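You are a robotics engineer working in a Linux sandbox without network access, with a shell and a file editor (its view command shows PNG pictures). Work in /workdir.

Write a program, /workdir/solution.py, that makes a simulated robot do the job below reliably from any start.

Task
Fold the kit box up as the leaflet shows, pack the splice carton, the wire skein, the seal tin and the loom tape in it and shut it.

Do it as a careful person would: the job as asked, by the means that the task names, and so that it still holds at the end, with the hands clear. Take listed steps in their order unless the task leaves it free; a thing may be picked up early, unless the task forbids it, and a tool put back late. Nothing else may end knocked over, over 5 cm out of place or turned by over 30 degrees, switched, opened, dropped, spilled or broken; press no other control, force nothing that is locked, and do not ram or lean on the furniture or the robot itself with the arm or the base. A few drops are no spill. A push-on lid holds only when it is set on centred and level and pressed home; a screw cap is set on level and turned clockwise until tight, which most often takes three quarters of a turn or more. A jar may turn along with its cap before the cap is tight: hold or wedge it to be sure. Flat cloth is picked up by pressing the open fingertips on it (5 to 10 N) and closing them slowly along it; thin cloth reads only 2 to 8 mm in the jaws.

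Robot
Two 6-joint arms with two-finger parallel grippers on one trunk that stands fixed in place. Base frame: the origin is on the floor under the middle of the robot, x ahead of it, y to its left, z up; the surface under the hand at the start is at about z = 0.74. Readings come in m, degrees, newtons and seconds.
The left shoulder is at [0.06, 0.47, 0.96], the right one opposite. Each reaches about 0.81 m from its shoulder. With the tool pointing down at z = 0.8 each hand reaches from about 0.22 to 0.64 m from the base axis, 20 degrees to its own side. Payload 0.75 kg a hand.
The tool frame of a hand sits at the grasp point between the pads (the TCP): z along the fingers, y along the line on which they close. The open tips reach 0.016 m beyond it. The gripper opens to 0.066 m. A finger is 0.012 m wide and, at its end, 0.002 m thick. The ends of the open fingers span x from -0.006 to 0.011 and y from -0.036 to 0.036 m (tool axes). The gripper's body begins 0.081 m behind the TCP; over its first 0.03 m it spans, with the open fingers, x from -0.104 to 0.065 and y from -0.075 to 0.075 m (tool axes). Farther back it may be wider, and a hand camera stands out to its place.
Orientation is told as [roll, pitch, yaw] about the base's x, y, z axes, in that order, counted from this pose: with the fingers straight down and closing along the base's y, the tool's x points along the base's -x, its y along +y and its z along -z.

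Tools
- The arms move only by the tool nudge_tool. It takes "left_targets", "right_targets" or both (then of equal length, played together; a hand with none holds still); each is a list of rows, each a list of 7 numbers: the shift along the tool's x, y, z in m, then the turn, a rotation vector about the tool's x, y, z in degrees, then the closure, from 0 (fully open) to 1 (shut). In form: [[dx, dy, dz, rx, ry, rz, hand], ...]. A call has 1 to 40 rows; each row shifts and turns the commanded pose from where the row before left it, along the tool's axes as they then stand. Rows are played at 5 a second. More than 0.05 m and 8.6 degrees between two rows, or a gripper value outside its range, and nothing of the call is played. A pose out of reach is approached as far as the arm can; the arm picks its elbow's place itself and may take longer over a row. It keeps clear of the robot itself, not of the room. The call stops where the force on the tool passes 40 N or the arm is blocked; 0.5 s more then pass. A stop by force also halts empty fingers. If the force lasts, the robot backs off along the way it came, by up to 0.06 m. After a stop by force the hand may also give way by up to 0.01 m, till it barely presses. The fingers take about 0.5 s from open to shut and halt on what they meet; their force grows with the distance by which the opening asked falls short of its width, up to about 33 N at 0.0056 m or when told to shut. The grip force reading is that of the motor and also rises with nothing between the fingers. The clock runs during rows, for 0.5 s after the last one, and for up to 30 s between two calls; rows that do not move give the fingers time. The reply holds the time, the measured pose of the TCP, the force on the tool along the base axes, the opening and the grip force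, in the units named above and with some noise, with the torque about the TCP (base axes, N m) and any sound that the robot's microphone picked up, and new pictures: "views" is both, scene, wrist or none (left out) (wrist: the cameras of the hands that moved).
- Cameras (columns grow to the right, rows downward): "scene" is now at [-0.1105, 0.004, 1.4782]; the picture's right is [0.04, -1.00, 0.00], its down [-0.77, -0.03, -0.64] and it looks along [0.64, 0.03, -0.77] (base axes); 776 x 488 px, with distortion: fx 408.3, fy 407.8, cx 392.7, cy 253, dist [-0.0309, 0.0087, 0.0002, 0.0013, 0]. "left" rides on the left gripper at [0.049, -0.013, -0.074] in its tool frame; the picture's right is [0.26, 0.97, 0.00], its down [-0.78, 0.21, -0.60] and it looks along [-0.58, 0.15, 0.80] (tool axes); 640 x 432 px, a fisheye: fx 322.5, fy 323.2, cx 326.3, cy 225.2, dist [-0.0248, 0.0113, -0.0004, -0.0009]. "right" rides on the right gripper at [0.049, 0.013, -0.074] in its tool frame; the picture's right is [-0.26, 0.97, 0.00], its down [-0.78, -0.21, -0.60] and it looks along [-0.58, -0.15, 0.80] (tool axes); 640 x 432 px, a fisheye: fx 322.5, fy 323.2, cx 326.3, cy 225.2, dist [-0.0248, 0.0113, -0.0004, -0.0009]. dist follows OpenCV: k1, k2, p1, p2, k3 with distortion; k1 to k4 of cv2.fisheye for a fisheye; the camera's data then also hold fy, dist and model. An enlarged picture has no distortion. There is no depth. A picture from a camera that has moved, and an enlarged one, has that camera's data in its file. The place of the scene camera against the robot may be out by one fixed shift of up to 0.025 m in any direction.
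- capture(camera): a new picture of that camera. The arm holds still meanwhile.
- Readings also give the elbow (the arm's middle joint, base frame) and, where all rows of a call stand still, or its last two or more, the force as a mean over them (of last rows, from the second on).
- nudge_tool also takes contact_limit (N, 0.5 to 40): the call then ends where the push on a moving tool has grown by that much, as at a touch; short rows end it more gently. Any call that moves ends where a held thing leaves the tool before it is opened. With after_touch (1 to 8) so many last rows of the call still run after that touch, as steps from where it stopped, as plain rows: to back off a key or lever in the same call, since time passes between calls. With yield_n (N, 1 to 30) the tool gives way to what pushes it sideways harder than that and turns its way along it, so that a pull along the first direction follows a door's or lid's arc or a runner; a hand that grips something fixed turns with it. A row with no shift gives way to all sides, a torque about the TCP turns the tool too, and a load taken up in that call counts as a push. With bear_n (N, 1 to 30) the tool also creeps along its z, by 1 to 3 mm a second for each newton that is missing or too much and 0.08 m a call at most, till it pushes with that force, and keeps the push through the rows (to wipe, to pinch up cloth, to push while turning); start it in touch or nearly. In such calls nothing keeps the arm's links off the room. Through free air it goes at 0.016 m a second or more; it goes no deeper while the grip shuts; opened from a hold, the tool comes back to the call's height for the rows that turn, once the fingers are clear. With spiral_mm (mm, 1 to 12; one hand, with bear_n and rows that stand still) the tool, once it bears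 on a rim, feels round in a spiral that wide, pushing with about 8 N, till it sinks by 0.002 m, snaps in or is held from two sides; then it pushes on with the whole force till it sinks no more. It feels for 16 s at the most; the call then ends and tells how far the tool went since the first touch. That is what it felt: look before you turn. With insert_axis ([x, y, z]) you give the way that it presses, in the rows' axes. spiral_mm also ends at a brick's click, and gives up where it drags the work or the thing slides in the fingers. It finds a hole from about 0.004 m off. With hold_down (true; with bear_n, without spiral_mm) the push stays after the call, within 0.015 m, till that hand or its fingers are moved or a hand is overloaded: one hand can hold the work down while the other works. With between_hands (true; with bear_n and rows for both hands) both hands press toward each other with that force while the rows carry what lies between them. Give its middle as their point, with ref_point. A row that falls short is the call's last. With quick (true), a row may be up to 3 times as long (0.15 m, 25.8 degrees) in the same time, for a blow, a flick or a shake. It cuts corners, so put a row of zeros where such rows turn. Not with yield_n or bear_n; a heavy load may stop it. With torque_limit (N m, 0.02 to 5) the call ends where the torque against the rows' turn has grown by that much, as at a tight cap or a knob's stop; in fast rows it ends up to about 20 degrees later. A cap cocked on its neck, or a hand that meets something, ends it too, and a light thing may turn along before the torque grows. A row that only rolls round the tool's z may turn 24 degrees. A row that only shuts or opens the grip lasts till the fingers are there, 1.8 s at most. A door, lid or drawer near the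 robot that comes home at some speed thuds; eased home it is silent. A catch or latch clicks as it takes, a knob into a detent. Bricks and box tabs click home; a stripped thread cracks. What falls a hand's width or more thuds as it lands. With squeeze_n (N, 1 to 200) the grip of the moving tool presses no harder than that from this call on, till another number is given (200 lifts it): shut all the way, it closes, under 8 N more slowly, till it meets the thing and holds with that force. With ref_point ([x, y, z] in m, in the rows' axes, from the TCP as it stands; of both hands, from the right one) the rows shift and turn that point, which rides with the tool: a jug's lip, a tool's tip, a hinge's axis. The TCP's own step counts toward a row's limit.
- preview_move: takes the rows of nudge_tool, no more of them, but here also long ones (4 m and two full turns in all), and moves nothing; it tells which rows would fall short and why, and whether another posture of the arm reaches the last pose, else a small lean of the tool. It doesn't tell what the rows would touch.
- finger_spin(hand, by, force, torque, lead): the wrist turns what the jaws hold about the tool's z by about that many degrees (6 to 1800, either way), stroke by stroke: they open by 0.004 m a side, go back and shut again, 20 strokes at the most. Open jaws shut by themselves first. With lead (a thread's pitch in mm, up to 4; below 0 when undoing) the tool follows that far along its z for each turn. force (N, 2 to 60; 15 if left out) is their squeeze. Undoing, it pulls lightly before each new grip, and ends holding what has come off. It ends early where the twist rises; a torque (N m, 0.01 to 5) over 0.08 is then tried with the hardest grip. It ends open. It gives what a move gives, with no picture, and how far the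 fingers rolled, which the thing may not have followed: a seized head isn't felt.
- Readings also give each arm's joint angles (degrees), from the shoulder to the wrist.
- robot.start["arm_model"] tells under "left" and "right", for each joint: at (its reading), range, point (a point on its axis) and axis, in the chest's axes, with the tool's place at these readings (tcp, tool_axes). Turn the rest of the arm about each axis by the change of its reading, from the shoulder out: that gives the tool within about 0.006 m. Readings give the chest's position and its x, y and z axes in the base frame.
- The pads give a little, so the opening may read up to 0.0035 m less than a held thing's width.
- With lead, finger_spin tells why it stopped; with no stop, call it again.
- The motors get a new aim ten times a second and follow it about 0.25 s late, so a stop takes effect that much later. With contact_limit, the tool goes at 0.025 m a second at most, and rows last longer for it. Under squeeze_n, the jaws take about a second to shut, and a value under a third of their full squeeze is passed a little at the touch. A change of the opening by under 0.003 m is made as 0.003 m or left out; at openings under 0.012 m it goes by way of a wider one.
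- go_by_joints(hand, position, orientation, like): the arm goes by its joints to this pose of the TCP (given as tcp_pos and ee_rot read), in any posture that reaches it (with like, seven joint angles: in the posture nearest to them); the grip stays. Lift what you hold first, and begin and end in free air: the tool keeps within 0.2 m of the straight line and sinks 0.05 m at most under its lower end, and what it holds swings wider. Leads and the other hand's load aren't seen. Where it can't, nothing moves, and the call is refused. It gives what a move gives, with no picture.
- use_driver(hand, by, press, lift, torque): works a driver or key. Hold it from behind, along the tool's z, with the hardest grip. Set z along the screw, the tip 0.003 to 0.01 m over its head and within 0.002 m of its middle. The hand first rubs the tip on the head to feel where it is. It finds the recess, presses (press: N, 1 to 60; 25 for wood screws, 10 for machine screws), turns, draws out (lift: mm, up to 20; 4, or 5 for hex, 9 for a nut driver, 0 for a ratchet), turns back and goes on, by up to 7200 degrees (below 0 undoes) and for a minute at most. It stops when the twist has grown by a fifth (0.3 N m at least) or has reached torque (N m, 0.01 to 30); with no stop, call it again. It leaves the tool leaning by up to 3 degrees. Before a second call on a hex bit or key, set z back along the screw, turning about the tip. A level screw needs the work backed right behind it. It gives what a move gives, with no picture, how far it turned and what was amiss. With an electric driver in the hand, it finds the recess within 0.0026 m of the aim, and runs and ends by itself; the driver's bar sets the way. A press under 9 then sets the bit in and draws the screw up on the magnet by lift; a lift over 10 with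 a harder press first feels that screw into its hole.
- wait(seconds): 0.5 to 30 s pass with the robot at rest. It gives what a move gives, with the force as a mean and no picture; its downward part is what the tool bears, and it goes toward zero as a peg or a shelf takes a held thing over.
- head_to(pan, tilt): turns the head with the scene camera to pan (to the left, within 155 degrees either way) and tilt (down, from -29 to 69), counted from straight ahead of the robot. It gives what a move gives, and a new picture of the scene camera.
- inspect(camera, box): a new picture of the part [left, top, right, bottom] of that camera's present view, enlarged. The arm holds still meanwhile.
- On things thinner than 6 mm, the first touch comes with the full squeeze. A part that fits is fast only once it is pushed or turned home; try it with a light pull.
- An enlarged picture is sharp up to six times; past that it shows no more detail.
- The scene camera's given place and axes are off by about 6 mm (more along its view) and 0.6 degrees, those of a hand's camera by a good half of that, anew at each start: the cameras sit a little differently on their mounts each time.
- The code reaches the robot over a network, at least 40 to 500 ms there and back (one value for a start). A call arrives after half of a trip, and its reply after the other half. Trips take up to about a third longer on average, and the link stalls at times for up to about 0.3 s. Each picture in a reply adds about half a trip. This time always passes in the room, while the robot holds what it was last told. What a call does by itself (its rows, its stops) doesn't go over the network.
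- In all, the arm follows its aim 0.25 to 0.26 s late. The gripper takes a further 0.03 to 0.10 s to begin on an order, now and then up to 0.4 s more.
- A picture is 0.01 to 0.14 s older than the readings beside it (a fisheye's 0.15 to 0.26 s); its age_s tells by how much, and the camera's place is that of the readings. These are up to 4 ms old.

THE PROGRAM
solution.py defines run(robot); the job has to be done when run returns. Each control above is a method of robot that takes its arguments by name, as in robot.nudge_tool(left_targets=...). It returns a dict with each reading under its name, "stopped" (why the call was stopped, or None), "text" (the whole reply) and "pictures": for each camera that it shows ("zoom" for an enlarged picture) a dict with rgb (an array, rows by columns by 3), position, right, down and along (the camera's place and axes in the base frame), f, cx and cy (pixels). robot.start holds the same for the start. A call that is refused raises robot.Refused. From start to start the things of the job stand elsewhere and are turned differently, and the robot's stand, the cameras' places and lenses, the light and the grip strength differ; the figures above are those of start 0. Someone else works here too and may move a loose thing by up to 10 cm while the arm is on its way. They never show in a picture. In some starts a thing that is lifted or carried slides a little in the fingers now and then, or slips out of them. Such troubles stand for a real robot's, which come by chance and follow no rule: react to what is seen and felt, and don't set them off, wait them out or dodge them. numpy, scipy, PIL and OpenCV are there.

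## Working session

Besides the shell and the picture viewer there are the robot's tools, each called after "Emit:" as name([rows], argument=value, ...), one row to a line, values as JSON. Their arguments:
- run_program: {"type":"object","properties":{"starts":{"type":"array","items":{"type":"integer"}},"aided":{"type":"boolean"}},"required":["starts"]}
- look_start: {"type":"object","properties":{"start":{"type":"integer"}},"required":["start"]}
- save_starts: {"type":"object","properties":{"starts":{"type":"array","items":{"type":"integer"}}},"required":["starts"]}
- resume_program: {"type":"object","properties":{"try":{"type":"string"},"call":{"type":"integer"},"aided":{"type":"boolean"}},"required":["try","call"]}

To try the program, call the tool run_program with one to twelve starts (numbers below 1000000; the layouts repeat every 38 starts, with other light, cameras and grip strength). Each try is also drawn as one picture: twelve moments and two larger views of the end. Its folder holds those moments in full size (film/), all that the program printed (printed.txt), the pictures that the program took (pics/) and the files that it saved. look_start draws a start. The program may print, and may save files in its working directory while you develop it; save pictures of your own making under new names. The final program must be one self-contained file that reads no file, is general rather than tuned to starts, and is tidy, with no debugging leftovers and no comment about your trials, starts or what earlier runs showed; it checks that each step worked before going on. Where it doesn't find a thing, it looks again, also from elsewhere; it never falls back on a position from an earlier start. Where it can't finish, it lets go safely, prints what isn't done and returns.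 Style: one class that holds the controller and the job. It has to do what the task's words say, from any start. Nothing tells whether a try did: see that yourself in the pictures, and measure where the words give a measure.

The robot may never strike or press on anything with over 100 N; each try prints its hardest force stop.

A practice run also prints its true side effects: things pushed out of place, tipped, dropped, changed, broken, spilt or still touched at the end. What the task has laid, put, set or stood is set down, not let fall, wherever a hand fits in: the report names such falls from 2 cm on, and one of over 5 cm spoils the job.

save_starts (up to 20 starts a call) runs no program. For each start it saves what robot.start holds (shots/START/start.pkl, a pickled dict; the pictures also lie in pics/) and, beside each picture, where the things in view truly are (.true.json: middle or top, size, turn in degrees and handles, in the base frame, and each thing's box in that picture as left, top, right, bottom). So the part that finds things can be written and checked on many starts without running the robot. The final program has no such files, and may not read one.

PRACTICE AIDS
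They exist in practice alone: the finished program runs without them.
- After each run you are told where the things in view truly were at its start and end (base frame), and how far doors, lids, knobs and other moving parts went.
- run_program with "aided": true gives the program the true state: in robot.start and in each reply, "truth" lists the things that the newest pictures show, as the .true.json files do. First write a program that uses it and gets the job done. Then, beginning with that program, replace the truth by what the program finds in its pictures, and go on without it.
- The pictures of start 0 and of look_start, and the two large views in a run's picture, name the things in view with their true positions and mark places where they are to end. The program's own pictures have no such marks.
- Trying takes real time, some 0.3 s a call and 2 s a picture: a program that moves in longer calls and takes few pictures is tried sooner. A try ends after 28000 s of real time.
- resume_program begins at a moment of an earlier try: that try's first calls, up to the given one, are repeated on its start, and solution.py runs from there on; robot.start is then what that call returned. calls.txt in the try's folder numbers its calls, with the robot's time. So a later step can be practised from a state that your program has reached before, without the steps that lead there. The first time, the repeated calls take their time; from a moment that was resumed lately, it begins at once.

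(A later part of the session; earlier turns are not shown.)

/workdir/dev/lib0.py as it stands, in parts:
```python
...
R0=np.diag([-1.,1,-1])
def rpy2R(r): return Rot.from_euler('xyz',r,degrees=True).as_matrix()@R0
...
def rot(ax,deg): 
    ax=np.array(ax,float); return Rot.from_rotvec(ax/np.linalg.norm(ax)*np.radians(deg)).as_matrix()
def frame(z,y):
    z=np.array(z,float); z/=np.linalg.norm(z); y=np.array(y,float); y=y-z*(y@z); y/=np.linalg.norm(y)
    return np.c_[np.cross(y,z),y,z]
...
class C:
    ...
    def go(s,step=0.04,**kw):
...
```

View /workdir/dev/m.png

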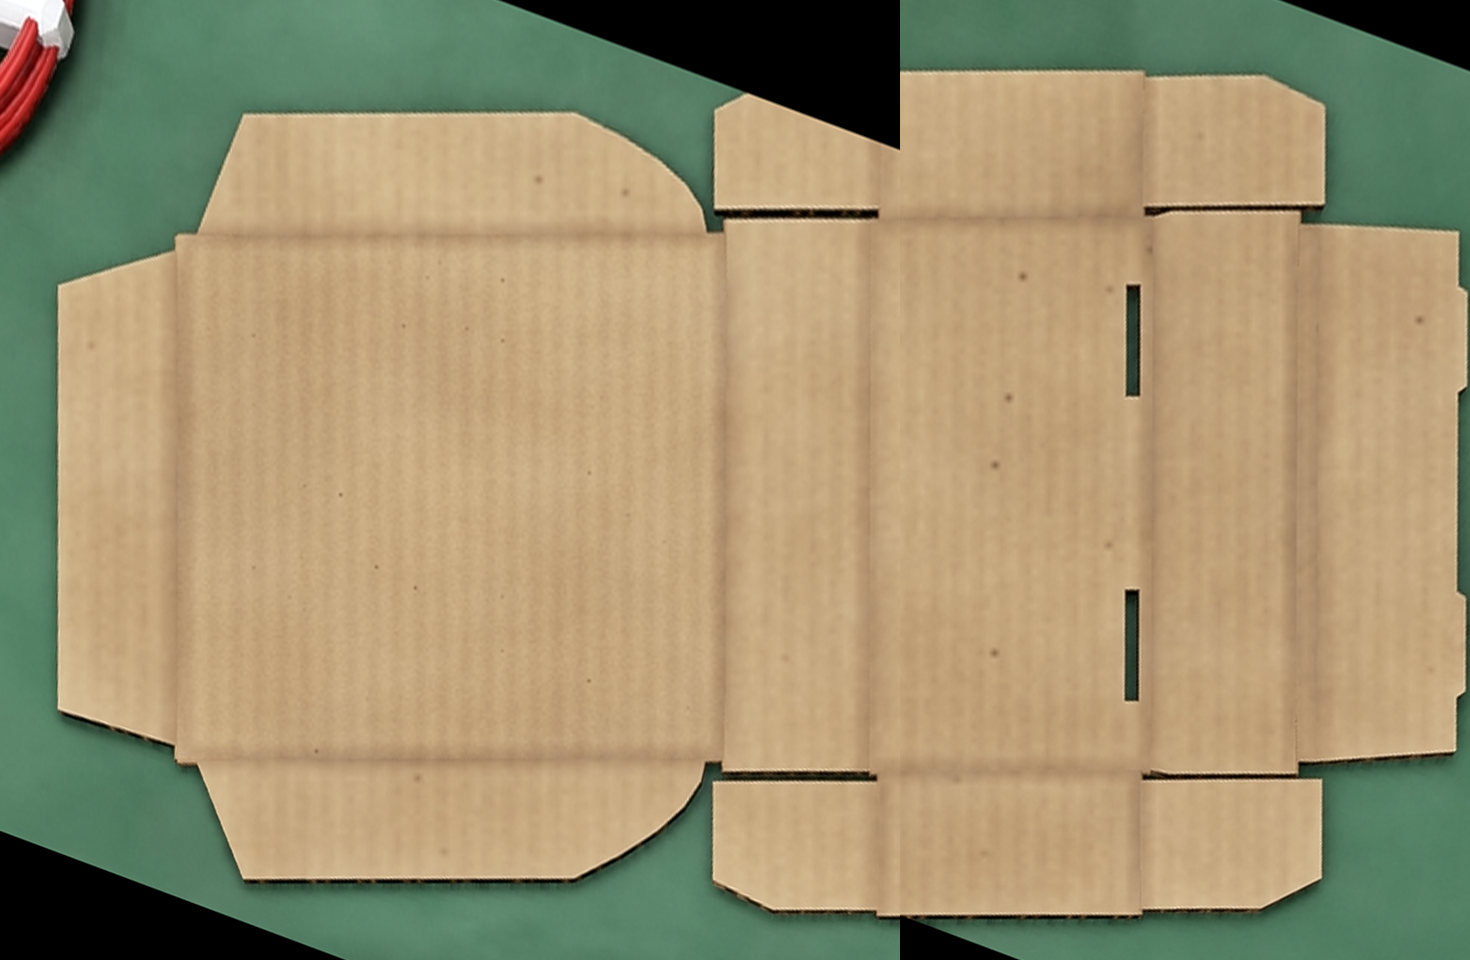

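```bash
cd /workdir; cat dev/lib0.py > solution.py; cat >> solution.py <<'E'
def run(robot):
    c=C(robot); rng=np.random.default_rng(0); log=[]
    b=np.array([t for t in robot.start['truth'] if t['name']=='kit box'][0]['centre'])
    for h,o,s in [('right','left',-1),('left','right',1)]:
        c.go(**{o:([0.33,-s*0.45,0.95],R0,0)})
        for i in range(16):
            yaw=-s*rng.uniform(-30,120); 
            z=np.array([rng.uniform(-0.5,0.9),-s*rng.uniform(-0.3,0.9),-1])
            R=frame(z,rot([0,0,1],yaw)@[0,1,0])
            p=b+[rng.uniform(-0.12,0.06),rng.uniform(-0.06,0.06)+s*0.07,rng.uniform(0.06,0.1)]
            c.go(**{h:(p,R,0)})
            r=c.go(**{h:(p,R,0)},views='wrist')
            log.append((h,c.cmd[h],r))
    pickle.dump((robot.start['arm_model'],log),open('log.pkl','wb'))
E
cat > dev/vis0.py <<'E'
import numpy as np, cv2
from scipy.spatial.transform import Rotation as Rot
from scipy.optimize import least_squares
from scipy.ndimage import map_coordinates
np.set_printoptions(precision=2,suppress=True,linewidth=200)
half=[(0,-196.6),(33,-196.6),(35,-200),(66,-200),(68,-196.6),(85.8,-196.6),(88.8,-144.5),(95,-144.5),(95,-152.5),(128,-152.5),(137.8,-132.8),(137.8,-93.2),(139.6,-93.2),(139.6,93.2),(137.8,93.2),(137.8,129),(128,148),(95,148),(87.3,148),(87.3,150.7),(95.5,152),(104,157.3),(112,166),(120.3,179),(126.8,193.7),(126.8,305),(87.3,319.7),(87.3,327.5),(82,327.5),(70.5,366.7),(0,366.7)]
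OUT=np.array(half+[(-x,y) for x,y in half[::-1]][1:-1])/1000
def samples(step=0.004):
    P=[];N=[]
    for a,b in zip(OUT,np.roll(OUT,-1,0)):
        L=np.linalg.norm(b-a)
        if L<0.009: continue
        n=int(L/step); d=(b-a)/L
        for t in np.linspace(0.003,L-0.003,n): P.append(a+d*t); N.append([d[1],-d[0]])
    return np.array(P),np.array(N)
def proj(c,P,pos=None,R=None):
    if R is None: R=np.array([c['right'],c['down'],c['along']]).T; pos=c['position']
    q=(P-pos)@R; m=c.get('model')
    if m=='fisheye':
        r=np.hypot(q[:,0],q[:,1])+1e-12; th=np.arctan2(r,q[:,2]); k=c['dist']; t2=th*th
        s=th*(1+t2*(k[0]+t2*(k[1]+t2*(k[2]+t2*k[3]))))/r; x=q[:,0]*s; y=q[:,1]*s
    else:
        x=q[:,0]/q[:,2]; y=q[:,1]/q[:,2]
        if m:
            k=c['dist']; r2=x*x+y*y; s=1+r2*(k[0]+r2*(k[1]+r2*k[4]))
            x,y=x*s+2*k[2]*x*y+k[3]*(r2+2*x*x),y*s+k[2]*(r2+2*y*y)+2*k[3]*x*y
    return np.c_[c['cx']+c['f']*x,c['cy']+c.get('fy',c['f'])*y]
def fitcam(c,pose,ranges=(45,30,15,8,4,4)):
    P,N=samples(); R2=Rot.from_euler('z',pose[2]).as_matrix()[:2,:2]
    P3=np.c_[P@R2.T+pose[:2],np.full(len(P),0.7428)]; N3=np.c_[N@R2.T,np.zeros(len(P))]; T3=np.c_[-N3[:,1],N3[:,0],N3[:,2]]
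    R=Rot.from_matrix(np.array([c['right'],c['down'],c['along']]).T).as_matrix(); pos=np.array(c['position'])
    im=cv2.GaussianBlur(c['rgb'].astype('f4'),(0,0),0.8); red=im[...,0]; chroma=(im[...,0]-im[...,1])/(im[...,0]+im[...,1]+20)
    for rg in ranges:
        u=proj(c,P3,pos,R); t=proj(c,P3+T3*1e-4,pos,R)-u; n=np.c_[t[:,1],-t[:,0]]; n/=np.linalg.norm(n,axis=1)[:,None]
        n*=np.sign((n*(proj(c,P3+N3*1e-4,pos,R)-u)).sum(1))[:,None]
        s=np.arange(-rg,rg+.1,0.25)
        def S(img,o): 
            q=u[:,None]+n[:,None]*(s+o)[None,:,None]; return map_coordinates(img,[q[...,1],q[...,0]],order=1,cval=0)
        g=(S(red,-1)-S(red,1))*(S(chroma,-4)>0.04)*(S(red,-4)>100)*(S(chroma,9)<-0.06)
        k=g.argmax(1); ok=g.max(1)>12; tgt=u+n*s[k][:,None]
        def res(v): return ((proj(c,P3[ok],pos+v[:3],Rot.from_rotvec(v[3:]).as_matrix()@R)-tgt[ok])*n[ok]).sum(1)
        r=least_squares(lambda v:np.r_[res(v),v[:3]*rg*20,v[3:]*rg*2],np.zeros(6),loss='cauchy',f_scale=max(rg/5,0.7)); v=r.x; e=res(v)
        pos=pos+v[:3]; R=Rot.from_rotvec(v[3:]).as_matrix()@R
    return pos,R,ok.sum(),np.median(abs(e)),(P[ok],N[ok],e)
def fk(m,q):
    R=np.eye(3); t=np.zeros(3); ax=[];pt=[]
    for p,a,d in zip(m['point'],m['axis'],np.radians(np.array(q)-m['at'])):
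        p=np.array(p);a=np.array(a); ax.append(R@a); pt.append(R@p+t+[0,0,0.96])
        Q=Rot.from_rotvec(a*d).as_matrix(); t=t+R@(p-Q@p); R=R@Q
    P=R@m['tcp']+t+[0,0,0.96]; ax=np.array(ax)
    return P,R@Rot.from_matrix(np.array(m['tool_axes']).T).as_matrix(),np.c_[np.cross(ax,P-np.array(pt)),ax].T
def ik(m,q,p,R):
    q=np.array(q,float)
    for i in range(20):
        P,Q,J=fk(m,q); q+=np.degrees(np.linalg.pinv(J)@np.r_[p-P,Rot.from_matrix(R@Q.T).as_rotvec()])
    return q
E
cat > dev/cal0.py <<'E'
import sys,pickle,json; sys.path.insert(0,'dev')
from lib0 import *; from vis0 import *
np.set_printoptions(precision=1,suppress=True,linewidth=200,formatter={'float':lambda v:'%5.1f'%v})
d=sys.argv[1]; am,log=pickle.load(open(d+'/log.pkl','rb')); pose=np.array(json.load(open('dev/true_pose.json'))[int(d.split('start')[1])%38]); out=[]
for h,cmd,r in log:
    c=r['pictures'][h]; pos,R,n,e,_=fitcam(c,pose)
    Rc=Rot.from_matrix(np.array([c['right'],c['down'],c['along']]).T).as_matrix(); p=np.array(r[h+'_tcp_pos']); Rt=rpy2R(r[h+'_ee_rot']); q=np.array(r[h+'_joint angles'])
    D=R@Rc.T; pt=pos+D@(p-c['position']); I=[0,1,3,4,5,6]
    print(h[0],'%3d %.2f'%(n,e),'q',q[I].round().astype(int),'dp',(pt-p)*1000,'dR',Rot.from_matrix(D).as_rotvec(degrees=True),'dq',(ik(am[h],q,pt,D@Rt)-q)[I],'cmd',(ik(am[h],q,*cmd)-ik(am[h],q,p,Rt))[I])
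    out.append((h,q,p,Rt,pt,D@Rt,n,e,cmd))
pickle.dump((am,out),open(d+'/cal.pkl','wb'))
E
```

```text
(no output)
```

Emit:
run_program(starts=[23,8], aided=true)

```text
start 23: the program ran to its end; ended at 97 s after 66 calls; force stops 0; side effects: none; picture: runs/005_start23/film.png
truly, at the start (base frame, m): kit box middle [0.432, -0.057, 0.741], turned -1.0 degrees; splice carton middle [0.453, -0.357, 0.75], turned 33.0 degrees; kit box inside top [0.432, -0.056, 0.743], turned -1.0 degrees; wire skein middle [0.481, 0.477, 0.749], turned 26.0 degrees; seal tin middle [0.55, -0.429, 0.749], turned 114.0 degrees; loom tape middle [0.636, -0.446, 0.749], turned 163.0 degrees; kit box left back ear middle [0.319, 0.066, 0.741], turned to 0.0 degrees (shut 90.0, open 0.0); kit box back wall middle [0.435, 0.063, 0.741], turned to -0.0 degrees (shut 90.0, open 0.0); kit box left side middle [0.316, -0.054, 0.741], turned to 0.0 degrees (shut 90.0, open 0.0); kit box inner wall middle [0.427, -0.232, 0.741], turned to 0.0 degrees (shut 90.0, open 0.0); kit box left lid wing middle [0.332, 0.185, 0.741], turned to 0.0 degrees (shut 90.0, open 0.0); kit box wall top middle [0.428, -0.206, 0.741], turned to -0.0 degrees (shut 90.0, open 0.0); kit box lid middle [0.438, 0.179, 0.741], turned to 0.0 degrees (shut 90.0, open 0.0); kit box left front ear middle [0.313, -0.177, 0.741], turned to -0.0 degrees (shut 90.0, open 0.0); kit box front wall middle [0.429, -0.178, 0.741], turned to -0.0 degrees (shut 90.0, open 0.0); kit box right back ear middle [0.55, 0.06, 0.741], turned to 0.0 degrees (shut 90.0, open 0.0)
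truly, at the end (base frame, m): kit box middle [0.432, -0.057, 0.741], turned -1.0 degrees; splice carton middle [0.453, -0.357, 0.75], turned 33.0 degrees; kit box inside top [0.432, -0.056, 0.743], turned -1.0 degrees; wire skein middle [0.481, 0.477, 0.749], turned 26.0 degrees; seal tin middle [0.55, -0.429, 0.749], turned 114.0 degrees; loom tape middle [0.636, -0.446, 0.749], turned 163.0 degrees; kit box left back ear middle [0.319, 0.066, 0.741], turned to 0.0 degrees (shut 90.0, open 0.0); kit box left side middle [0.316, -0.054, 0.741], turned to 0.0 degrees (shut 90.0, open 0.0); kit box back wall middle [0.435, 0.063, 0.741], turned to -0.0 degrees (shut 90.0, open 0.0); kit box left lid wing middle [0.332, 0.185, 0.741], turned to 0.0 degrees (shut 90.0, open 0.0); kit box lid middle [0.438, 0.179, 0.741], turned to 0.0 degrees (shut 90.0, open 0.0); kit box left front ear middle [0.313, -0.177, 0.741], turned to -0.0 degrees (shut 90.0, open 0.0); kit box right back ear middle [0.55, 0.06, 0.741], turned to 0.0 degrees (shut 90.0, open 0.0); kit box front wall middle [0.429, -0.178, 0.741], turned to -0.0 degrees (shut 90.0, open 0.0); kit box right side middle [0.547, -0.06, 0.741], turned to 0.0 degrees (shut 90.0, open 0.0); kit box right lid wing middle [0.544, 0.179, 0.741], turned to 0.0 degrees (shut 90.0, open 0.0)
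truly, parts that move: kit box left back ear turns from 90 (shut) to 0 (open) degrees: 0 at the start, 0 to 0 on the way, 0 at the end; kit box back wall turns from 90 (shut) to 0 (open) degrees: -0 at the start, -0 to -0 on the way, -0 at the end; kit box left side turns from 90 (shut) to 0 (open) degrees: 0 at the start, 0 to 0 on the way, 0 at the end; kit box inner wall turns from 90 (shut) to 0 (open) degrees: 0 at the start, 0 to 0 on the way, 0 at the end; kit box left lid wing turns from 90 (shut) to 0 (open) degrees: 0 at the start, 0 to 0 on the way, 0 at the end; kit box wall top turns from 90 (shut) to 0 (open) degrees: -0 at the start, -0 to -0 on the way, -0 at the end; kit box lid turns from 90 (shut) to 0 (open) degrees: 0 at the start, 0 to 0 on the way, 0 at the end; kit box left front ear turns from 90 (shut) to 0 (open) degrees: -0 at the start, -0 to -0 on the way, -0 at the end

start 8: the program ran to its end; ended at 116 s after 66 calls; force stops 0; side effects: rk box is still touched; picture: runs/005_start8/film.png
truly, at the start (base frame, m): kit box middle [0.501, -0.039, 0.741], turned 1.0 degrees; splice carton middle [0.649, -0.238, 0.75], turned 176.0 degrees; kit box inside top [0.501, -0.037, 0.743], turned 1.0 degrees; wire skein middle [0.598, 0.382, 0.749], turned -158.0 degrees; seal tin middle [0.538, -0.469, 0.749], turned 56.0 degrees; loom tape middle [0.491, -0.349, 0.749], turned -8.0 degrees; kit box inner wall middle [0.504, -0.214, 0.741], turned to 0.0 degrees (shut 90.0, open 0.0); kit box left front ear middle [0.388, -0.163, 0.741], turned to -0.0 degrees (shut 90.0, open 0.0); kit box wall top middle [0.504, -0.187, 0.741], turned to -0.0 degrees (shut 90.0, open 0.0); kit box front wall middle [0.503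, -0.16, 0.741], turned to -0.0 degrees (shut 90.0, open 0.0); kit box left back ear middle [0.384, 0.079, 0.741], turned to 0.0 degrees (shut 90.0, open 0.0); kit box right front ear middle [0.619, -0.159, 0.741], turned to -0.0 degrees (shut 90.0, open 0.0); kit box left side middle [0.385, -0.041, 0.741], turned to 0.0 degrees (shut 90.0, open 0.0); kit box left lid wing middle [0.391, 0.199, 0.741], turned to 0.0 degrees (shut 90.0, open 0.0); kit box back wall middle [0.499, 0.082, 0.741], turned to -0.0 degrees (shut 90.0, open 0.0); kit box right side middle [0.617, -0.037, 0.741], turned to 0.0 degrees (shut 90.0, open 0.0)
truly, at the end (base frame, m): kit box middle [0.193, -0.085, 0.091], turned 173.0 degrees; splice carton middle [0.649, -0.238, 0.75], turned 176.0 degrees; kit box inside top [0.192, -0.083, 0.09], turned 173.0 degrees; wire skein middle [0.598, 0.382, 0.749], turned -158.0 degrees; seal tin middle [0.538, -0.469, 0.749], turned 56.0 degrees; loom tape middle [0.491, -0.349, 0.749], turned -8.0 degrees; leaflet middle [0.757, 0.025, 0.873], turned -88.0 degrees
truly, parts that move: kit box inner wall turns from 90 (shut) to 0 (open) degrees: 0 at the start, -0.1 to 0 on the way, -0.1 at the end; kit box left front ear turns from 90 (shut) to 0 (open) degrees: -0 at the start, -1 to -0 on the way, -1 at the end; kit box wall top turns from 90 (shut) to 0 (open) degrees: -0 at the start, -0 to 0.1 on the way, 0.1 at the end; kit box front wall turns from 90 (shut) to 0 (open) degrees: -0 at the start, -0 to 0.1 on the way, 0.1 at the end; kit box left back ear turns from 90 (shut) to 0 (open) degrees: 0 at the start, 0 to 0 on the way, -0 at the end; kit box right front ear turns from 90 (shut) to 0 (open) degrees: -0 at the start, -0 to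 0.1 on the way, 0.1 at the end; kit box left side turns from 90 (shut) to 0 (open) degrees: 0 at the start, 0 to 0.5 on the way, 0.5 at the end; kit box left lid wing turns from 90 (shut) to 0 (open) degrees: 0 at the start, 0 to 0 on the way, 0 at the end
```

```bash
cd /workdir; python3 dev/cal0.py runs/005_start23; python3 -c "
import pickle,numpy as np
am,log=pickle.load(open('runs/005_start8/log.pkl','rb'))
for h,cmd,r in log: print(h,r['time_s'],np.round((r[h+'_tcp_pos']-cmd[0])*1000),r[h+'_joint angles'],r['stopped'],[t['centre'] for t in r['truth'] if t['name']=='kit box'])
" | sed -n '1,32p' | cut -c1-200 | awk 'NR%2==0'
```

```text
r 174 0.24 q [57 40 74 -2 81 -8] dp [ -3.6   9.4  -2.4] dR [  4.5   0.9  -0.8] dq [ -0.4  -1.0   1.9   3.3  -4.2  -1.0] cmd [  0.1  -0.3   0.1   0.3   0.3  -0.4]
r 110 0.44 q [ 44  38  90 -15  21  -1] dp [-24.8  40.9   2.7] dR [ -2.3  -9.3 -10.1] dq [ 10.7   3.2  -3.3 -37.7   9.3  47.9] cmd [  0.3  -0.1   1.5  -0.8  -1.6   1.3]
r 113 0.23 q [ 39  36  92  42  60 -89] dp [  5.1   4.5   5.6] dR [  3.2  -1.3  -3.2] dq [ -0.5  -1.4   2.4   4.2  -3.6  -2.4] cmd [  0.1   0.1   0.2   0.7  -0.2  -0.4]
r 144 0.25 q [ 58  36  83 -13  71  48] dp [ -5.0   5.8  -0.9] dR [  4.1   1.1  -0.4] dq [ -0.4  -1.5   2.2   3.0  -3.8  -0.8] cmd [  0.3   0.2  -0.2   0.4  -0.0   0.3]
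r 195 0.25 q [ 29  40  86  54  45 -76] dp [  8.4  -6.3   7.6] dR [  2.1  -1.9  -3.4] dq [ -0.9  -1.6   2.6   4.5  -3.2  -3.3] cmd [  0.2   0.3   0.3   1.1  -0.5  -1.0]
r 165 0.23 q [ 45  45  69  -8  70 -26] dp [ -1.6   8.0  -0.8] dR [  4.5   0.1  -0.5] dq [ -0.6  -1.2   2.2   3.3  -4.1  -1.0] cmd [  0.2   0.0   0.2   0.2  -0.3   0.1]
r 170 0.24 q [ 46  25 117  32   4 -37] dp [  6.8  -4.8   7.8] dR [  2.0  -2.0  -3.0] dq [ -0.3  -1.1   1.6 -62.8  -4.1  65.0] cmd [  2.5  -0.8   9.7 150.0  14.9 -141.1]
r 205 0.26 q [ 36  51  55   2  81 -29] dp [  0.2   6.5  -1.1] dR [  4.7  -1.0  -0.5] dq [ -0.6  -2.1   4.2   3.3  -5.6  -1.4] cmd [ -2.2 -12.5  23.7   8.0 -21.8  -1.9]
r 143 0.03 q [ 54  29 112 -32  11  86] dp [ -1.9   0.3   4.0] dR [  3.5   0.2  -1.1] dq [ -0.5  -1.0   2.1  -3.9  -3.9   6.0] cmd [  2.6  -1.7   7.8  74.7 -22.9 -65.4]
r  86 0.25 q [33 59 45 12 94 10] dp [  1.2   6.6   0.3] dR [  3.9  -0.7  -1.5] dq [ -0.6  -1.7   3.3   3.0  -4.2  -0.8] cmd [ -2.2 -13.3  26.4   8.8 -22.4  -6.1]
r  79 0.17 q [ 43  61  37  -6 109   7] dp [  0.7  19.5   3.7] dR [  2.5   3.1  -2.4] dq [ -0.2 367.4 -735.4   4.7 368.7   1.3] cmd [ -1.6 -16.1  28.8   6.5 -23.7   3.5]
r 117 0.22 q [ 64  26 108 -49  42  88] dp [ -8.0   0.5  -1.0] dR [  3.0   2.0  -0.2] dq [ -0.2  -1.5   1.9   2.0  -3.1   0.3] cmd [  3.0  -3.5   8.3 -16.0  -5.7  28.6]
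r 129 0.25 q [ 55  26 105 -47  31  52] dp [ -5.2   4.2   2.3] dR [  3.2   1.6  -0.6] dq [ -0.2  -1.0   0.9   2.8  -2.3  -0.2] cmd [  2.1  -3.2   9.7 -27.5  -6.7  39.0]
r 180 0.23 q [ 38  31  93  22  45 -88] dp [  1.8   4.4   6.9] dR [  3.5  -1.2  -2.0] dq [ -0.3  -1.5   2.2   4.0  -3.6  -1.9] cmd [ -0.9  -6.0  15.1  23.1 -16.6 -18.5]
r  76 0.19 q [ 33  32  94  10  30 -17] dp [  3.8  -0.4   6.6] dR [  2.9  -2.1  -2.1] dq [ -0.4  -1.3   2.3   2.4  -4.4  -0.5] cmd [ -1.3  -5.5  15.4  37.8 -18.0 -30.8]
r  31 0.24 q [ 57  55  58 -45  70 -53] dp [ -7.1   1.0  -3.3] dR [  1.1   4.0  -1.3] dq [ -0.4   0.2  -1.7   4.8   1.5  -2.4] cmd [  0.2  -8.8  13.6  -3.0  -8.9  16.7]
l  70 0.15 q [  51   40   94 -109    7  153] dp [ 10.2  -1.8 -20.7] dR [ -4.3 -11.5   4.3] dq [  2.2   6.1   1.5 -32.2  18.6  33.5] cmd [  0.0   1.0  -1.2   3.1   0.2  -3.2]
l 139 0.04 q [ 64  43  76 -45  51   0] dp [ 11.5  10.1  -8.8] dR [ -2.1   2.1   4.8] dq [ -2.0   1.0  -0.9   2.6   0.1   1.9] cmd [ -0.1   0.5  -0.2  -0.2  -0.0  -0.2]
l 199 0.24 q [ 64  30 109 -56  17 135] dp [ 17.5   8.4  -4.2] dR [ -1.0   1.5   6.0] dq [ -2.0   1.1  -1.2   1.9   1.0   2.4] cmd [  0.2  -0.8   0.3   0.1  -0.2   0.1]
l 113 1.09 q [  60   28  116 -147    5  166] dp [ 19.7  -5.9 -15.0] dR [ -5.4  -3.2  -5.6] dq [ -4.2   4.8  -0.4 -48.3  10.3  40.6] cmd [ -8.1  -0.4  -0.4 2401.2   9.9 -2445.2]
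l 108 0.34 q [  59   28  115 -144    4  166] dp [  5.2  13.0 -12.6] dR [ -5.6  -3.4  -2.2] dq [ -2.7   1.9   5.6 -220.5 -21.2 216.7] cmd [-12.4  14.8 -32.3 -163.6  25.8 170.2]
l 112 0.33 q [  59   28  115 -140    2  166] dp [  5.6   5.1 -13.7] dR [ -5.3  -3.8  -1.8] dq [ -1.7   2.7   4.0 -222.3 -17.6 219.3] cmd [ -4.1  30.9 -75.6 324.4 -96.7 -395.0]
l 127 0.62 q [  59   28  115 -134    2  164] dp [ 23.0  -4.7 -19.5] dR [ -6.0  -4.1  -5.6] dq [ -4.5   5.6  -0.1 -245.3 -17.5 237.1] cmd [ -2.2   9.0 -33.5 1380.1 -53.6 -1451.5]
l 113 0.51 q [  59   28  115 -141    4  166] dp [ 20.9  -3.9 -18.4] dR [ -6.2  -4.0  -5.9] dq [ -4.6   5.5   0.4 -236.5 -20.2 228.2] cmd [-14.5  12.2 -34.3 -20.0 -49.3 -66.3]
l 118 0.47 q [  59   28  115 -135    4  166] dp [ 22.7  -4.2 -19.2] dR [ -6.1  -4.2  -5.9] dq [ -4.7   5.7   0.0 -241.0 -20.0 232.6] cmd [-637.9 557.5 -680.1 133.7 -1039.3 -390.3]
l 127 0.47 q [  59   28  115 -130    3  162] dp [ 15.9   8.1 -16.7] dR [ -5.6  -3.9  -3.9] dq [ -4.1   3.7   3.4 -241.2 -18.5 234.7] cmd [ -3.8  46.2 -106.6 1923.2 103.6 -1878.8]
l 114 0.33 q [  59   28  115 -138    3  166] dp [  8.6  14.4 -13.2] dR [ -5.5  -3.5  -2.6] dq [ -3.4   2.1   5.4 -229.3 -19.0 224.7] cmd [-10.0  10.9 -26.8 -38692.0  44.1 38618.4]
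l 122 0.34 q [  59   28  115 -135    3  165] dp [  0.8  -3.2 -15.5] dR [ -4.8  -4.5  -0.1] dq [  0.7   3.5   2.8 -211.8 -18.2 211.6] cmd [  5.8   6.4 -17.3 417.4  18.0 -432.9]
l 115 0.48 q [  58   28  114 -138    0  163] dp [  0.9  -7.6 -15.3] dR [ -4.9  -4.9  -0.7] dq [  0.8   3.7   2.2 -2016.1 -13.1 2015.4] cmd [ -8.0  40.1 -89.9 6425.6 -75.1 -6507.5]
l 221 0.29 q [ 74  28 120 -96  30 142] dp [ 21.3   4.7   1.1] dR [ -2.7   0.1   5.6] dq [ -2.4   0.8  -1.2  -0.4   1.0   4.1] cmd [-28.6   7.4 -29.1 438.4 -15.5 -536.2]
l 175 0.26 q [  65   26  120 -141    5  167] dp [ 20.0  -5.8   2.7] dR [ -3.5   1.0   5.6] dq [ -1.7   1.3  -1.9  -5.6   1.6  10.2] cmd [-15.9  50.6 -113.3 -36.9 -112.9 -36.9]
l 167 0.24 q [ 79  41  86 -61  70 171] dp [ 13.5  16.3  -0.4] dR [ -2.2   0.3   5.3] dq [ -2.2  -0.6   0.7   1.4   0.8   3.1] cmd [-17.8   2.4  -5.4  13.0 -39.5 -101.6]
right 9.4 [ 3. -1.  2.] [40.0, 48.3, 0.0, 70.2, -6.8, 29.7, -12.5] None [[0.501, -0.039, 0.741]]
right 17.1 [ 2. -2.  1.] [52.9, 46.7, 0.0, 63.2, -13.6, 79.2, 41.5] None [[0.501, -0.039, 0.741]]
right 24.3 [ 1. -0.  2.] [41.5, 62.1, 0.0, 34.5, -7.7, 86.8, -31.4] None [[0.501, -0.039, 0.741]]
right 30.9 [9. 9. 1.] [32.8, 67.2, 0.0, 21.9, 5.0, 92.3, -29.1] None [[0.501, -0.039, 0.741]]
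right 38.1 [ 1. 10.  0.] [30.9, 70.1, 0.0, 22.4, 15.2, 96.1, 12.8] None [[0.501, -0.039, 0.741]]
right 43.6 [ 35.  14. -17.] [55.6, 34.4, 0.0, 97.3, -58.8, 31.5, 115.0] None [[0.501, -0.039, 0.741]]
right 50.0 [ 31.   2. -12.] [30.9, 38.4, 0.0, 90.8, -119.7, -30.6, 66.6] None [[0.501, -0.039, 0.741]]
right 56.5 [ 34. -79. -25.] [32.5, 43.3, 0.0, 77.5, -172.2, -27.2, 161.2] None [[0.501, -0.039, 0.741]]
left 68.3 [-1. -1.  1.] [56.4, 46.7, 0.0, 68.2, -42.0, 49.1, -9.5] None [[0.192, -0.085, 0.091]]
left 77.9 [-4. -1. -0.] [43.1, 31.5, 0.0, 108.4, -100.6, -19.7, 72.6] None [[0.192, -0.085, 0.091]]
left 84.8 [10. -7. 20.] [45.0, 68.1, 0.0, 17.8, -168.9, -100.1, 138.0] None [[0.192, -0.085, 0.091]]
left 89.7 [-16. -11. -14.] [35.7, 54.2, 0.0, 58.8, -149.6, -64.5, 102.3] None [[0.192, -0.085, 0.091]]
left 95.2 [ -7.  40. -26.] [43.2, 58.3, 0.0, 44.6, -175.4, -69.4, 175.3] None [[0.192, -0.085, 0.091]]
left 103.3 [ 79.  74. -51.] [36.1, 44.5, 0.0, 85.9, -129.1, -18.5, 108.4] None [[0.193, -0.085, 0.091]]
left 108.9 [ 14.  49. -63.] [28.4, 47.8, 0.0, 86.6, -98.3, -16.7, 44.7] None [[0.193, -0.085, 0.091]]
left 116.2 [ 22.  58. -36.] [42.7, 44.4, 0.0, 88.9, -151.3, -2.0, 167.9] None [[0.193, -0.085, 0.091]]
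```

View /workdir/runs/005_start8/film.png

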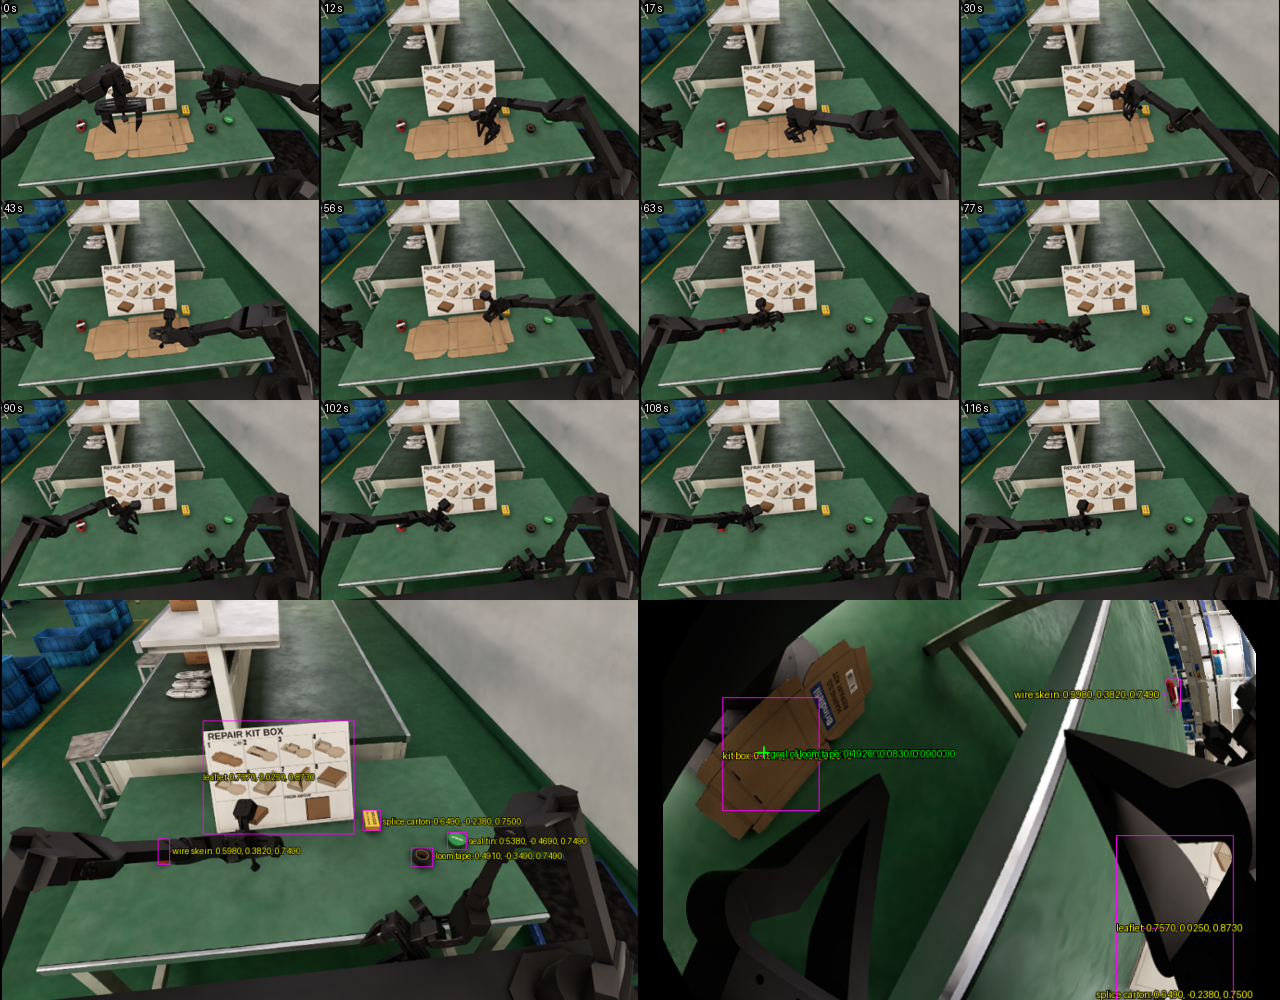

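```bash
cd /workdir; cat > dev/t.py <<'E'
import sys,pickle,json; sys.path.insert(0,'dev')
from lib0 import *; from vis0 import *
np.set_printoptions(precision=1,suppress=True,linewidth=200,formatter={'float':lambda v:'%5.2f'%v})
am,log=pickle.load(open('runs/005_start23/log.pkl','rb'))
E=[]
for h,cmd,r in log:
    P,R,J=fk(am[h],r[h+'_joint angles'])
    c=r['pictures'][h]; Rt=rpy2R(r[h+'_ee_rot'])
    E.append(np.r_[(P-r[h+'_tcp_pos'])*1000,Rot.from_matrix(R@Rt.T).as_rotvec(degrees=True),Rt.T@(c['position']-r[h+'_tcp_pos'])*1000, (np.array(r['chest position'])-[0,0,.96])*1000])
E=np.array(E)
for e in (E[:16],E[16:]): print(e.mean(0),e.std(0),sep='\n')
print(log[6][2]['text'][-600:]); print(log[6][2].keys())
print(log[20][2]['text'][-400:])
E
python3 dev/t.py; grep -o "{'stopped.\{0,900\}" runs/004_start1/printed.txt | cut -c1-900
```

```text
[-0.14  0.04 -0.03 -0.00  0.02  0.01 47.79 12.68 -74.23  0.10  0.20 -0.20]
[ 0.25  0.25  0.31  0.05  0.05  0.05  0.22  0.55  0.43  0.00  0.00  0.00]
[-0.04 -0.17  0.07 -0.02 -0.02  0.02 48.12 -12.73 -73.50  0.10  0.20 -0.20]
[ 0.21  0.23  0.35  0.05  0.04  0.05  0.18  0.27  0.18  0.00  0.00  0.00]
12.1, 0.0, 125.5, 0.9, 67.0, 3.8]
left_elbow: [0.055, 0.4701, 1.2659]
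right_tcp_pos: [0.3925, -0.1213, 0.8077]
right_ee_rot: [-1.9, -35.2, 52.1]
right_wrist_force: [1.8, 2.2, -1.8]
right_mean force: [2.2, 1.79, -1.66]
right_torque: [-0.04, 0.04, 0.05]
right_finger_gap: 0.0661
right_finger_force: 0.0
right_joint angles: [45.6, 25.1, 0.0, 116.7, 31.5, 3.7, -36.9]
right_elbow: [0.1871, -0.341, 1.2061]
right joints allow a turn about the tool's z of: [230.0, -150.0]
chest position: [0.0001, 0.0002, 0.9598]
chest axes: [[1.0, 0.0, 0.0], [0.0, 1.0, 0.0], [0.0, 0.0, 1.0]]
head pan, tilt: [-6.4, 58.0]
dict_keys(['stopped', 'text', 'time_s', 'left_tcp_pos', 'left_ee_rot', 'left_wrist_force', 'left_mean force', 'left_torque', 'left_finger_gap', 'left_finger_force', 'left_joint angles', 'left_elbow', 'right_tcp_pos', 'right_ee_rot', 'right_wrist_force', 'right_mean force', 'right_torque', 'right_finger_gap', 'right_finger_force', 'right_joint angles', 'right_elbow', "right joints allow a turn about the tool's z of", 'chest position', 'chest axes', 'head pan, tilt', 'truth', 'pictures'])
 [0.78, 0.25, -0.27]
right_torque: [-0.03, -0.02, 0.02]
right_finger_gap: 0.0661
right_finger_force: 0.1
right_joint angles: [14.5, 0.5, 0.0, 99.2, -9.8, 87.7, 9.9]
right_elbow: [0.1201, -0.4538, 1.2591]
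left joints allow a turn about the tool's z of: [360.0, -10.0]
chest position: [0.0001, 0.0002, 0.9598]
chest axes: [[1.0, 0.0, 0.0], [0.0, 1.0, 0.0], [0.0, 0.0, 1.0]]
head pan, tilt: [-6.4, 58.0]
{'stopped': None, 'text': 'right hand would fall short: row 2 (row 2: the arm is stretched; short by 0.459 m and 0.0 degrees; no clear posture reaches the last pose from here)', 'right hand would fall short': 'row 2 (row 2: the arm is stretched; short by 0.459 m and 0.0 degrees; no clear posture reaches the last pose from here)', 'truth': [{'name': 'kit box', 'centre': [0.429, -0.119, 0.741], 'size': [0.183, 0.193, 0.003], 'yaw': 4.0, 'tilt': 0, 'foot_top_z': [0.74, 0.743]}, {'name': 'splice carton', 'centre': [0.469, -0.45, 0.75], 'size': [0.07, 0.042, 0.02], 'yaw': -25.0, 'tilt': 0, 'foot_top_z': [0.74, 0.76]}, {'name': 'kit box inside', 'top': [0.429, -0.118, 0.743], 'size': [0.156, 0.156], 'yaw': 4.0}, {'name': 'wire skein', 'centre': [0.561, 0.275, 0.749], 'size': [0.1, 0.046, 0.018], 'yaw': 165.0, 'tilt': 0, 'foot_top_z': [0.74, 0.758]}, {'name': 'seal tin', 'centre': [0.318, -0.42
```

```bash
cd /workdir; cat > dev/lib1.py <<'E'
import numpy as np, json, pickle, time, cv2
np.set_printoptions(precision=1,suppress=True,linewidth=200)
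H=('left','right'); DEG=np.pi/180; MM=1e-3
def expm(v): return cv2.Rodrigues(np.array(v,float))[0]
def logm(R):
    from scipy.spatial.transform import Rotation
    return Rotation.from_matrix(R).as_rotvec()
def unit(v): v=np.array(v,float); return v/np.linalg.norm(v)
def rot(ax,deg): return expm(unit(ax)*deg*DEG)
X,Y,Z=np.eye(3)
def rpy2R(r): return rot(Z,r[2])@rot(Y,r[1])@rot(X,r[0])@np.diag([-1.,1,-1])
def frame(z,y):
    z=unit(z); y=unit(np.array(y)-z*(np.array(y)@z)); return np.c_[np.cross(y,z),y,z]
IDX=[0,1,3,4,5,6]
class Arm:
    def __init__(s,m):
        s.at=np.array(m['at'])[IDX]*DEG; s.lim=np.array(m['range'])[IDX]*DEG
        s.pt=np.array(m['point'])[IDX]+[0,0,0.96]; s.ax=np.array([unit(m['axis'][i]) for i in IDX])
        s.tcp=np.array(m['tcp'])+[0,0,0.96]; s.R=expm(logm(np.array(m['tool_axes']).T)); s.off=np.zeros(6)
    def fk(s,q):
        R=np.eye(3); t=np.zeros(3); ax=[];pt=[]
        for p,a,d in zip(s.pt,s.ax,q-s.at):
            ax.append(R@a); pt.append(R@p+t); Q=expm(a*d); t=t+R@(p-Q@p); R=R@Q
        P=R@s.tcp+t; ax=np.array(ax)
        return P,R@s.R,np.c_[np.cross(ax,P-np.array(pt)),ax].T
    def refine(s,q,p,R,damp=1e-6,n=12):
        q=np.array(q,float)
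        for i in range(n):
            P,Q,J=s.fk(q); e=np.r_[p-P,logm(R@Q.T)]
            if abs(e).max()<1e-6: break
            d=np.linalg.solve(J.T@J+damp*np.eye(6),J.T@e); q+=d*min(1,0.5/abs(d).max())
        return q
    def ik(s,p,R,flip=False):
        w=p-R[:,2]*np.linalg.norm(s.tcp-s.pt[4])-s.pt[1]
        a=np.linalg.norm(s.pt[2]-s.pt[1]); b=np.linalg.norm(s.pt[4]-s.pt[2])
        def planar(w):
            d=np.linalg.norm(w)
            if d>a+b: raise ValueError('reach')
            return np.array([np.arctan2(w[1],w[0])*s.ax[0,2],-np.arcsin(w[2]/d)-np.arccos((a*a+d*d-b*b)/(2*a*d)),-np.arccos((a*a+b*b-d*d)/(2*a*b))])
        q=np.r_[s.at[:3]+planar(w)-planar(s.pt[4]-s.pt[1]),0,0,0]
        _,Q,J=s.fk(q); a4=J[3:,3]; f=Q[:,2]; u=np.cross(J[3:,4],f); z=R[:,2]; sg=-1 if flip else 1
        q[4]=sg*np.arccos(np.clip(z@f,-1,1)); q[3]=np.arctan2(sg*z@np.cross(a4,u),sg*z@u)
        _,Q,J=s.fk(q); q[5]=logm(R@Q.T)@J[3:,5]
        return s.refine(q,p,R)
class C:
    def __init__(s,robot,am=None):
        s.r=robot; s.last=robot.start; s.n=0; s.am=am or robot.start['arm_model']
        s.arm={h:Arm(s.am[h]) for h in H}
        s.goal={h:s.q(h) for h in H}; s.cmd={h:s.q(h) for h in H}; s.grip={h:0. for h in H}
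        s.dead=np.zeros(6); s.ff={h:np.zeros(6) for h in H}
    def q(s,h):
        q=np.array(s.last[h+'_joint angles'])[IDX]*DEG; P,Q,J=s.arm[h].fk(q); W=np.r_[[10]*3,[1]*3]
        e=np.r_[np.array(s.last[h+'_tcp_pos'])-(np.array(s.last['chest position'])-[0,0,.96])-P,logm(rpy2R(s.last[h+'_ee_rot'])@Q.T)]*W; J=J*W[:,None]
        return q+np.linalg.solve(J.T@J+np.eye(6),J.T@e)
    def play(s,paths,**kw):
        """paths: hand -> list of (q,grip)"""
        n=max(len(p) for p in paths.values()); views=kw.pop('views','none')
        for i0 in range(0,n,40):
            rows={}
            for h,path in paths.items():
                L=[]; p,R,_=s.arm[h].fk(s.cmd[h])
                for i in range(i0,min(n,i0+40)):
                    q,g=path[min(i,len(path)-1)]
                    s.ff[h]=np.clip(s.ff[h]+(q-s.goal[h])*20,-s.dead,s.dead)
                    s.goal[h]=q; s.cmd[h]=q+s.ff[h]; s.grip[h]=g
                    p2,R2,_=s.arm[h].fk(s.cmd[h]); L.append([float(v) for v in [*(R.T@(p2-p)),*(logm(R.T@R2)/DEG),g]]); p,R=p2,R2
                rows[h+'_targets']=L
            s.last=s.r.nudge_tool(**rows,**kw,views=views if i0+40>=n else 'none'); s.n+=1
            extra=[l for l in s.last['text'].split('\n') if not l.startswith(('left_','right_','time_s','chest','head','left joints','right joints'))]
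            if extra: print(s.n,'!!',extra)
            if s.last['stopped']: break
        return s.last
    def jpath(s,h,q,g=None,hold=0,speed=1):
        q0=s.goal[h]; g=s.grip[h] if g is None else g
        n=int(np.ceil(max(abs(q-q0)[:3].sum()/(4*DEG),abs(q-q0).sum()/(7*DEG),1e-9)/speed))
        return [(q0+(q-q0)*i/n,g) for i in range(1,n+1)]+[(q,g)]*hold
    def zoom(s,p,half=60):
        c=s.scene; d=np.array(p)-c['position']; z=d@c['along']
        u=c['cx']+c['f']*(d@c['right'])/z; v=c['cy']+c['f']*(d@c['down'])/z; s.n+=1
        return s.r.inspect(camera='scene',box=[int(u-half*1.59),int(v-half),int(u+half*1.59),int(v+half)])
E
cat dev/lib1.py > solution.py; cat >> solution.py <<'E'
def run(robot):
    c=C(robot); c.scene=robot.start['pictures']['scene']; rng=np.random.default_rng(0); log=[]; flog=[]
    b=np.array([t for t in robot.start['truth'] if t['name']=='kit box'][0]['centre'])
    park=np.array([10,5,100,0,75,0])*DEG
    c.play({h:c.jpath(h,park) for h in H})
    zs=[c.zoom(b+[0,y,0],65)['pictures']['zoom'] for y in (-0.05,0.22)]
    for i in range(60):
        d={h:rng.choice([-1,1],6)*rng.uniform(0.5,3,6)*DEG for h in H}
        d={h:np.where(abs(c.goal[h]+d[h]-park)>8*DEG,-d[h],d[h]) for h in H}
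        r=c.play({h:c.jpath(h,c.goal[h]+d[h],hold=4) for h in H}); r.pop('truth')
        flog.append(({h:c.cmd[h] for h in H},{h:c.q(h) for h in H},r))
    for h,s in [('right',-1),('left',1)]:
        k=0
        while k<18:
            yaw=-s*rng.uniform(-30,120); 
            z=np.array([rng.uniform(-0.6,0.5),-s*rng.uniform(-0.4,0.7),-1])
            R=frame(z,rot([0,0,1],yaw)@[0,1,0])
            p=b+[rng.uniform(-0.12,0.02),rng.uniform(-0.06,0.06)+s*0.1+0.03,rng.uniform(0.08,0.14)]
            try: q=c.arm[h].ik(p,R)
            except ValueError: continue
            if q[4]<25*DEG or q[2]<30*DEG or abs(q[5])>150*DEG: continue
            k+=1; q0=c.goal[h]
            r=c.play({h:c.jpath(h,q,hold=2)},views='wrist')
            log.append((h,q0,q,c.q(h),r))
        r=c.play({h:c.jpath(h,q,1,hold=2)},views='wrist'); log.append((h,q0,q,c.q(h),r))
        c.play({h:c.jpath(h,park)})
    pickle.dump((robot.start['arm_model'],log,flog,zs),open('log.pkl','wb'))
E
python3 - <<'E'
import sys; sys.path.insert(0,'/workdir/dev')
from lib1 import *
d=pickle.load(open('/workdir/shots/23/start.pkl','rb'))
for h in H:
    a=Arm(d['arm_model'][h])
    for q in [[50,40,80,-40,50,100],[20,30,90,60,30,-120]]:
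        p,R,_=a.fk(np.array(q)*DEG); t=time.time(); print(a.ik(p,R)/DEG,time.time()-t)
    print(a.fk(np.array([10,5,100,0,75,0])*DEG)[0]*1000)
E
```

```text
[ 50.  40.  80. -40.  50. 100.] 0.0013496875762939453
[  20.   30.   90.   60.   30. -120.] 0.0008547306060791016
[429.6 404.9 976.3]
[ 50.  40.  80. -40.  50. 100.] 0.0007946491241455078
[  20.   30.   90.   60.   30. -120.] 0.0007970333099365234
[ 429.6 -404.8  976.4]
```

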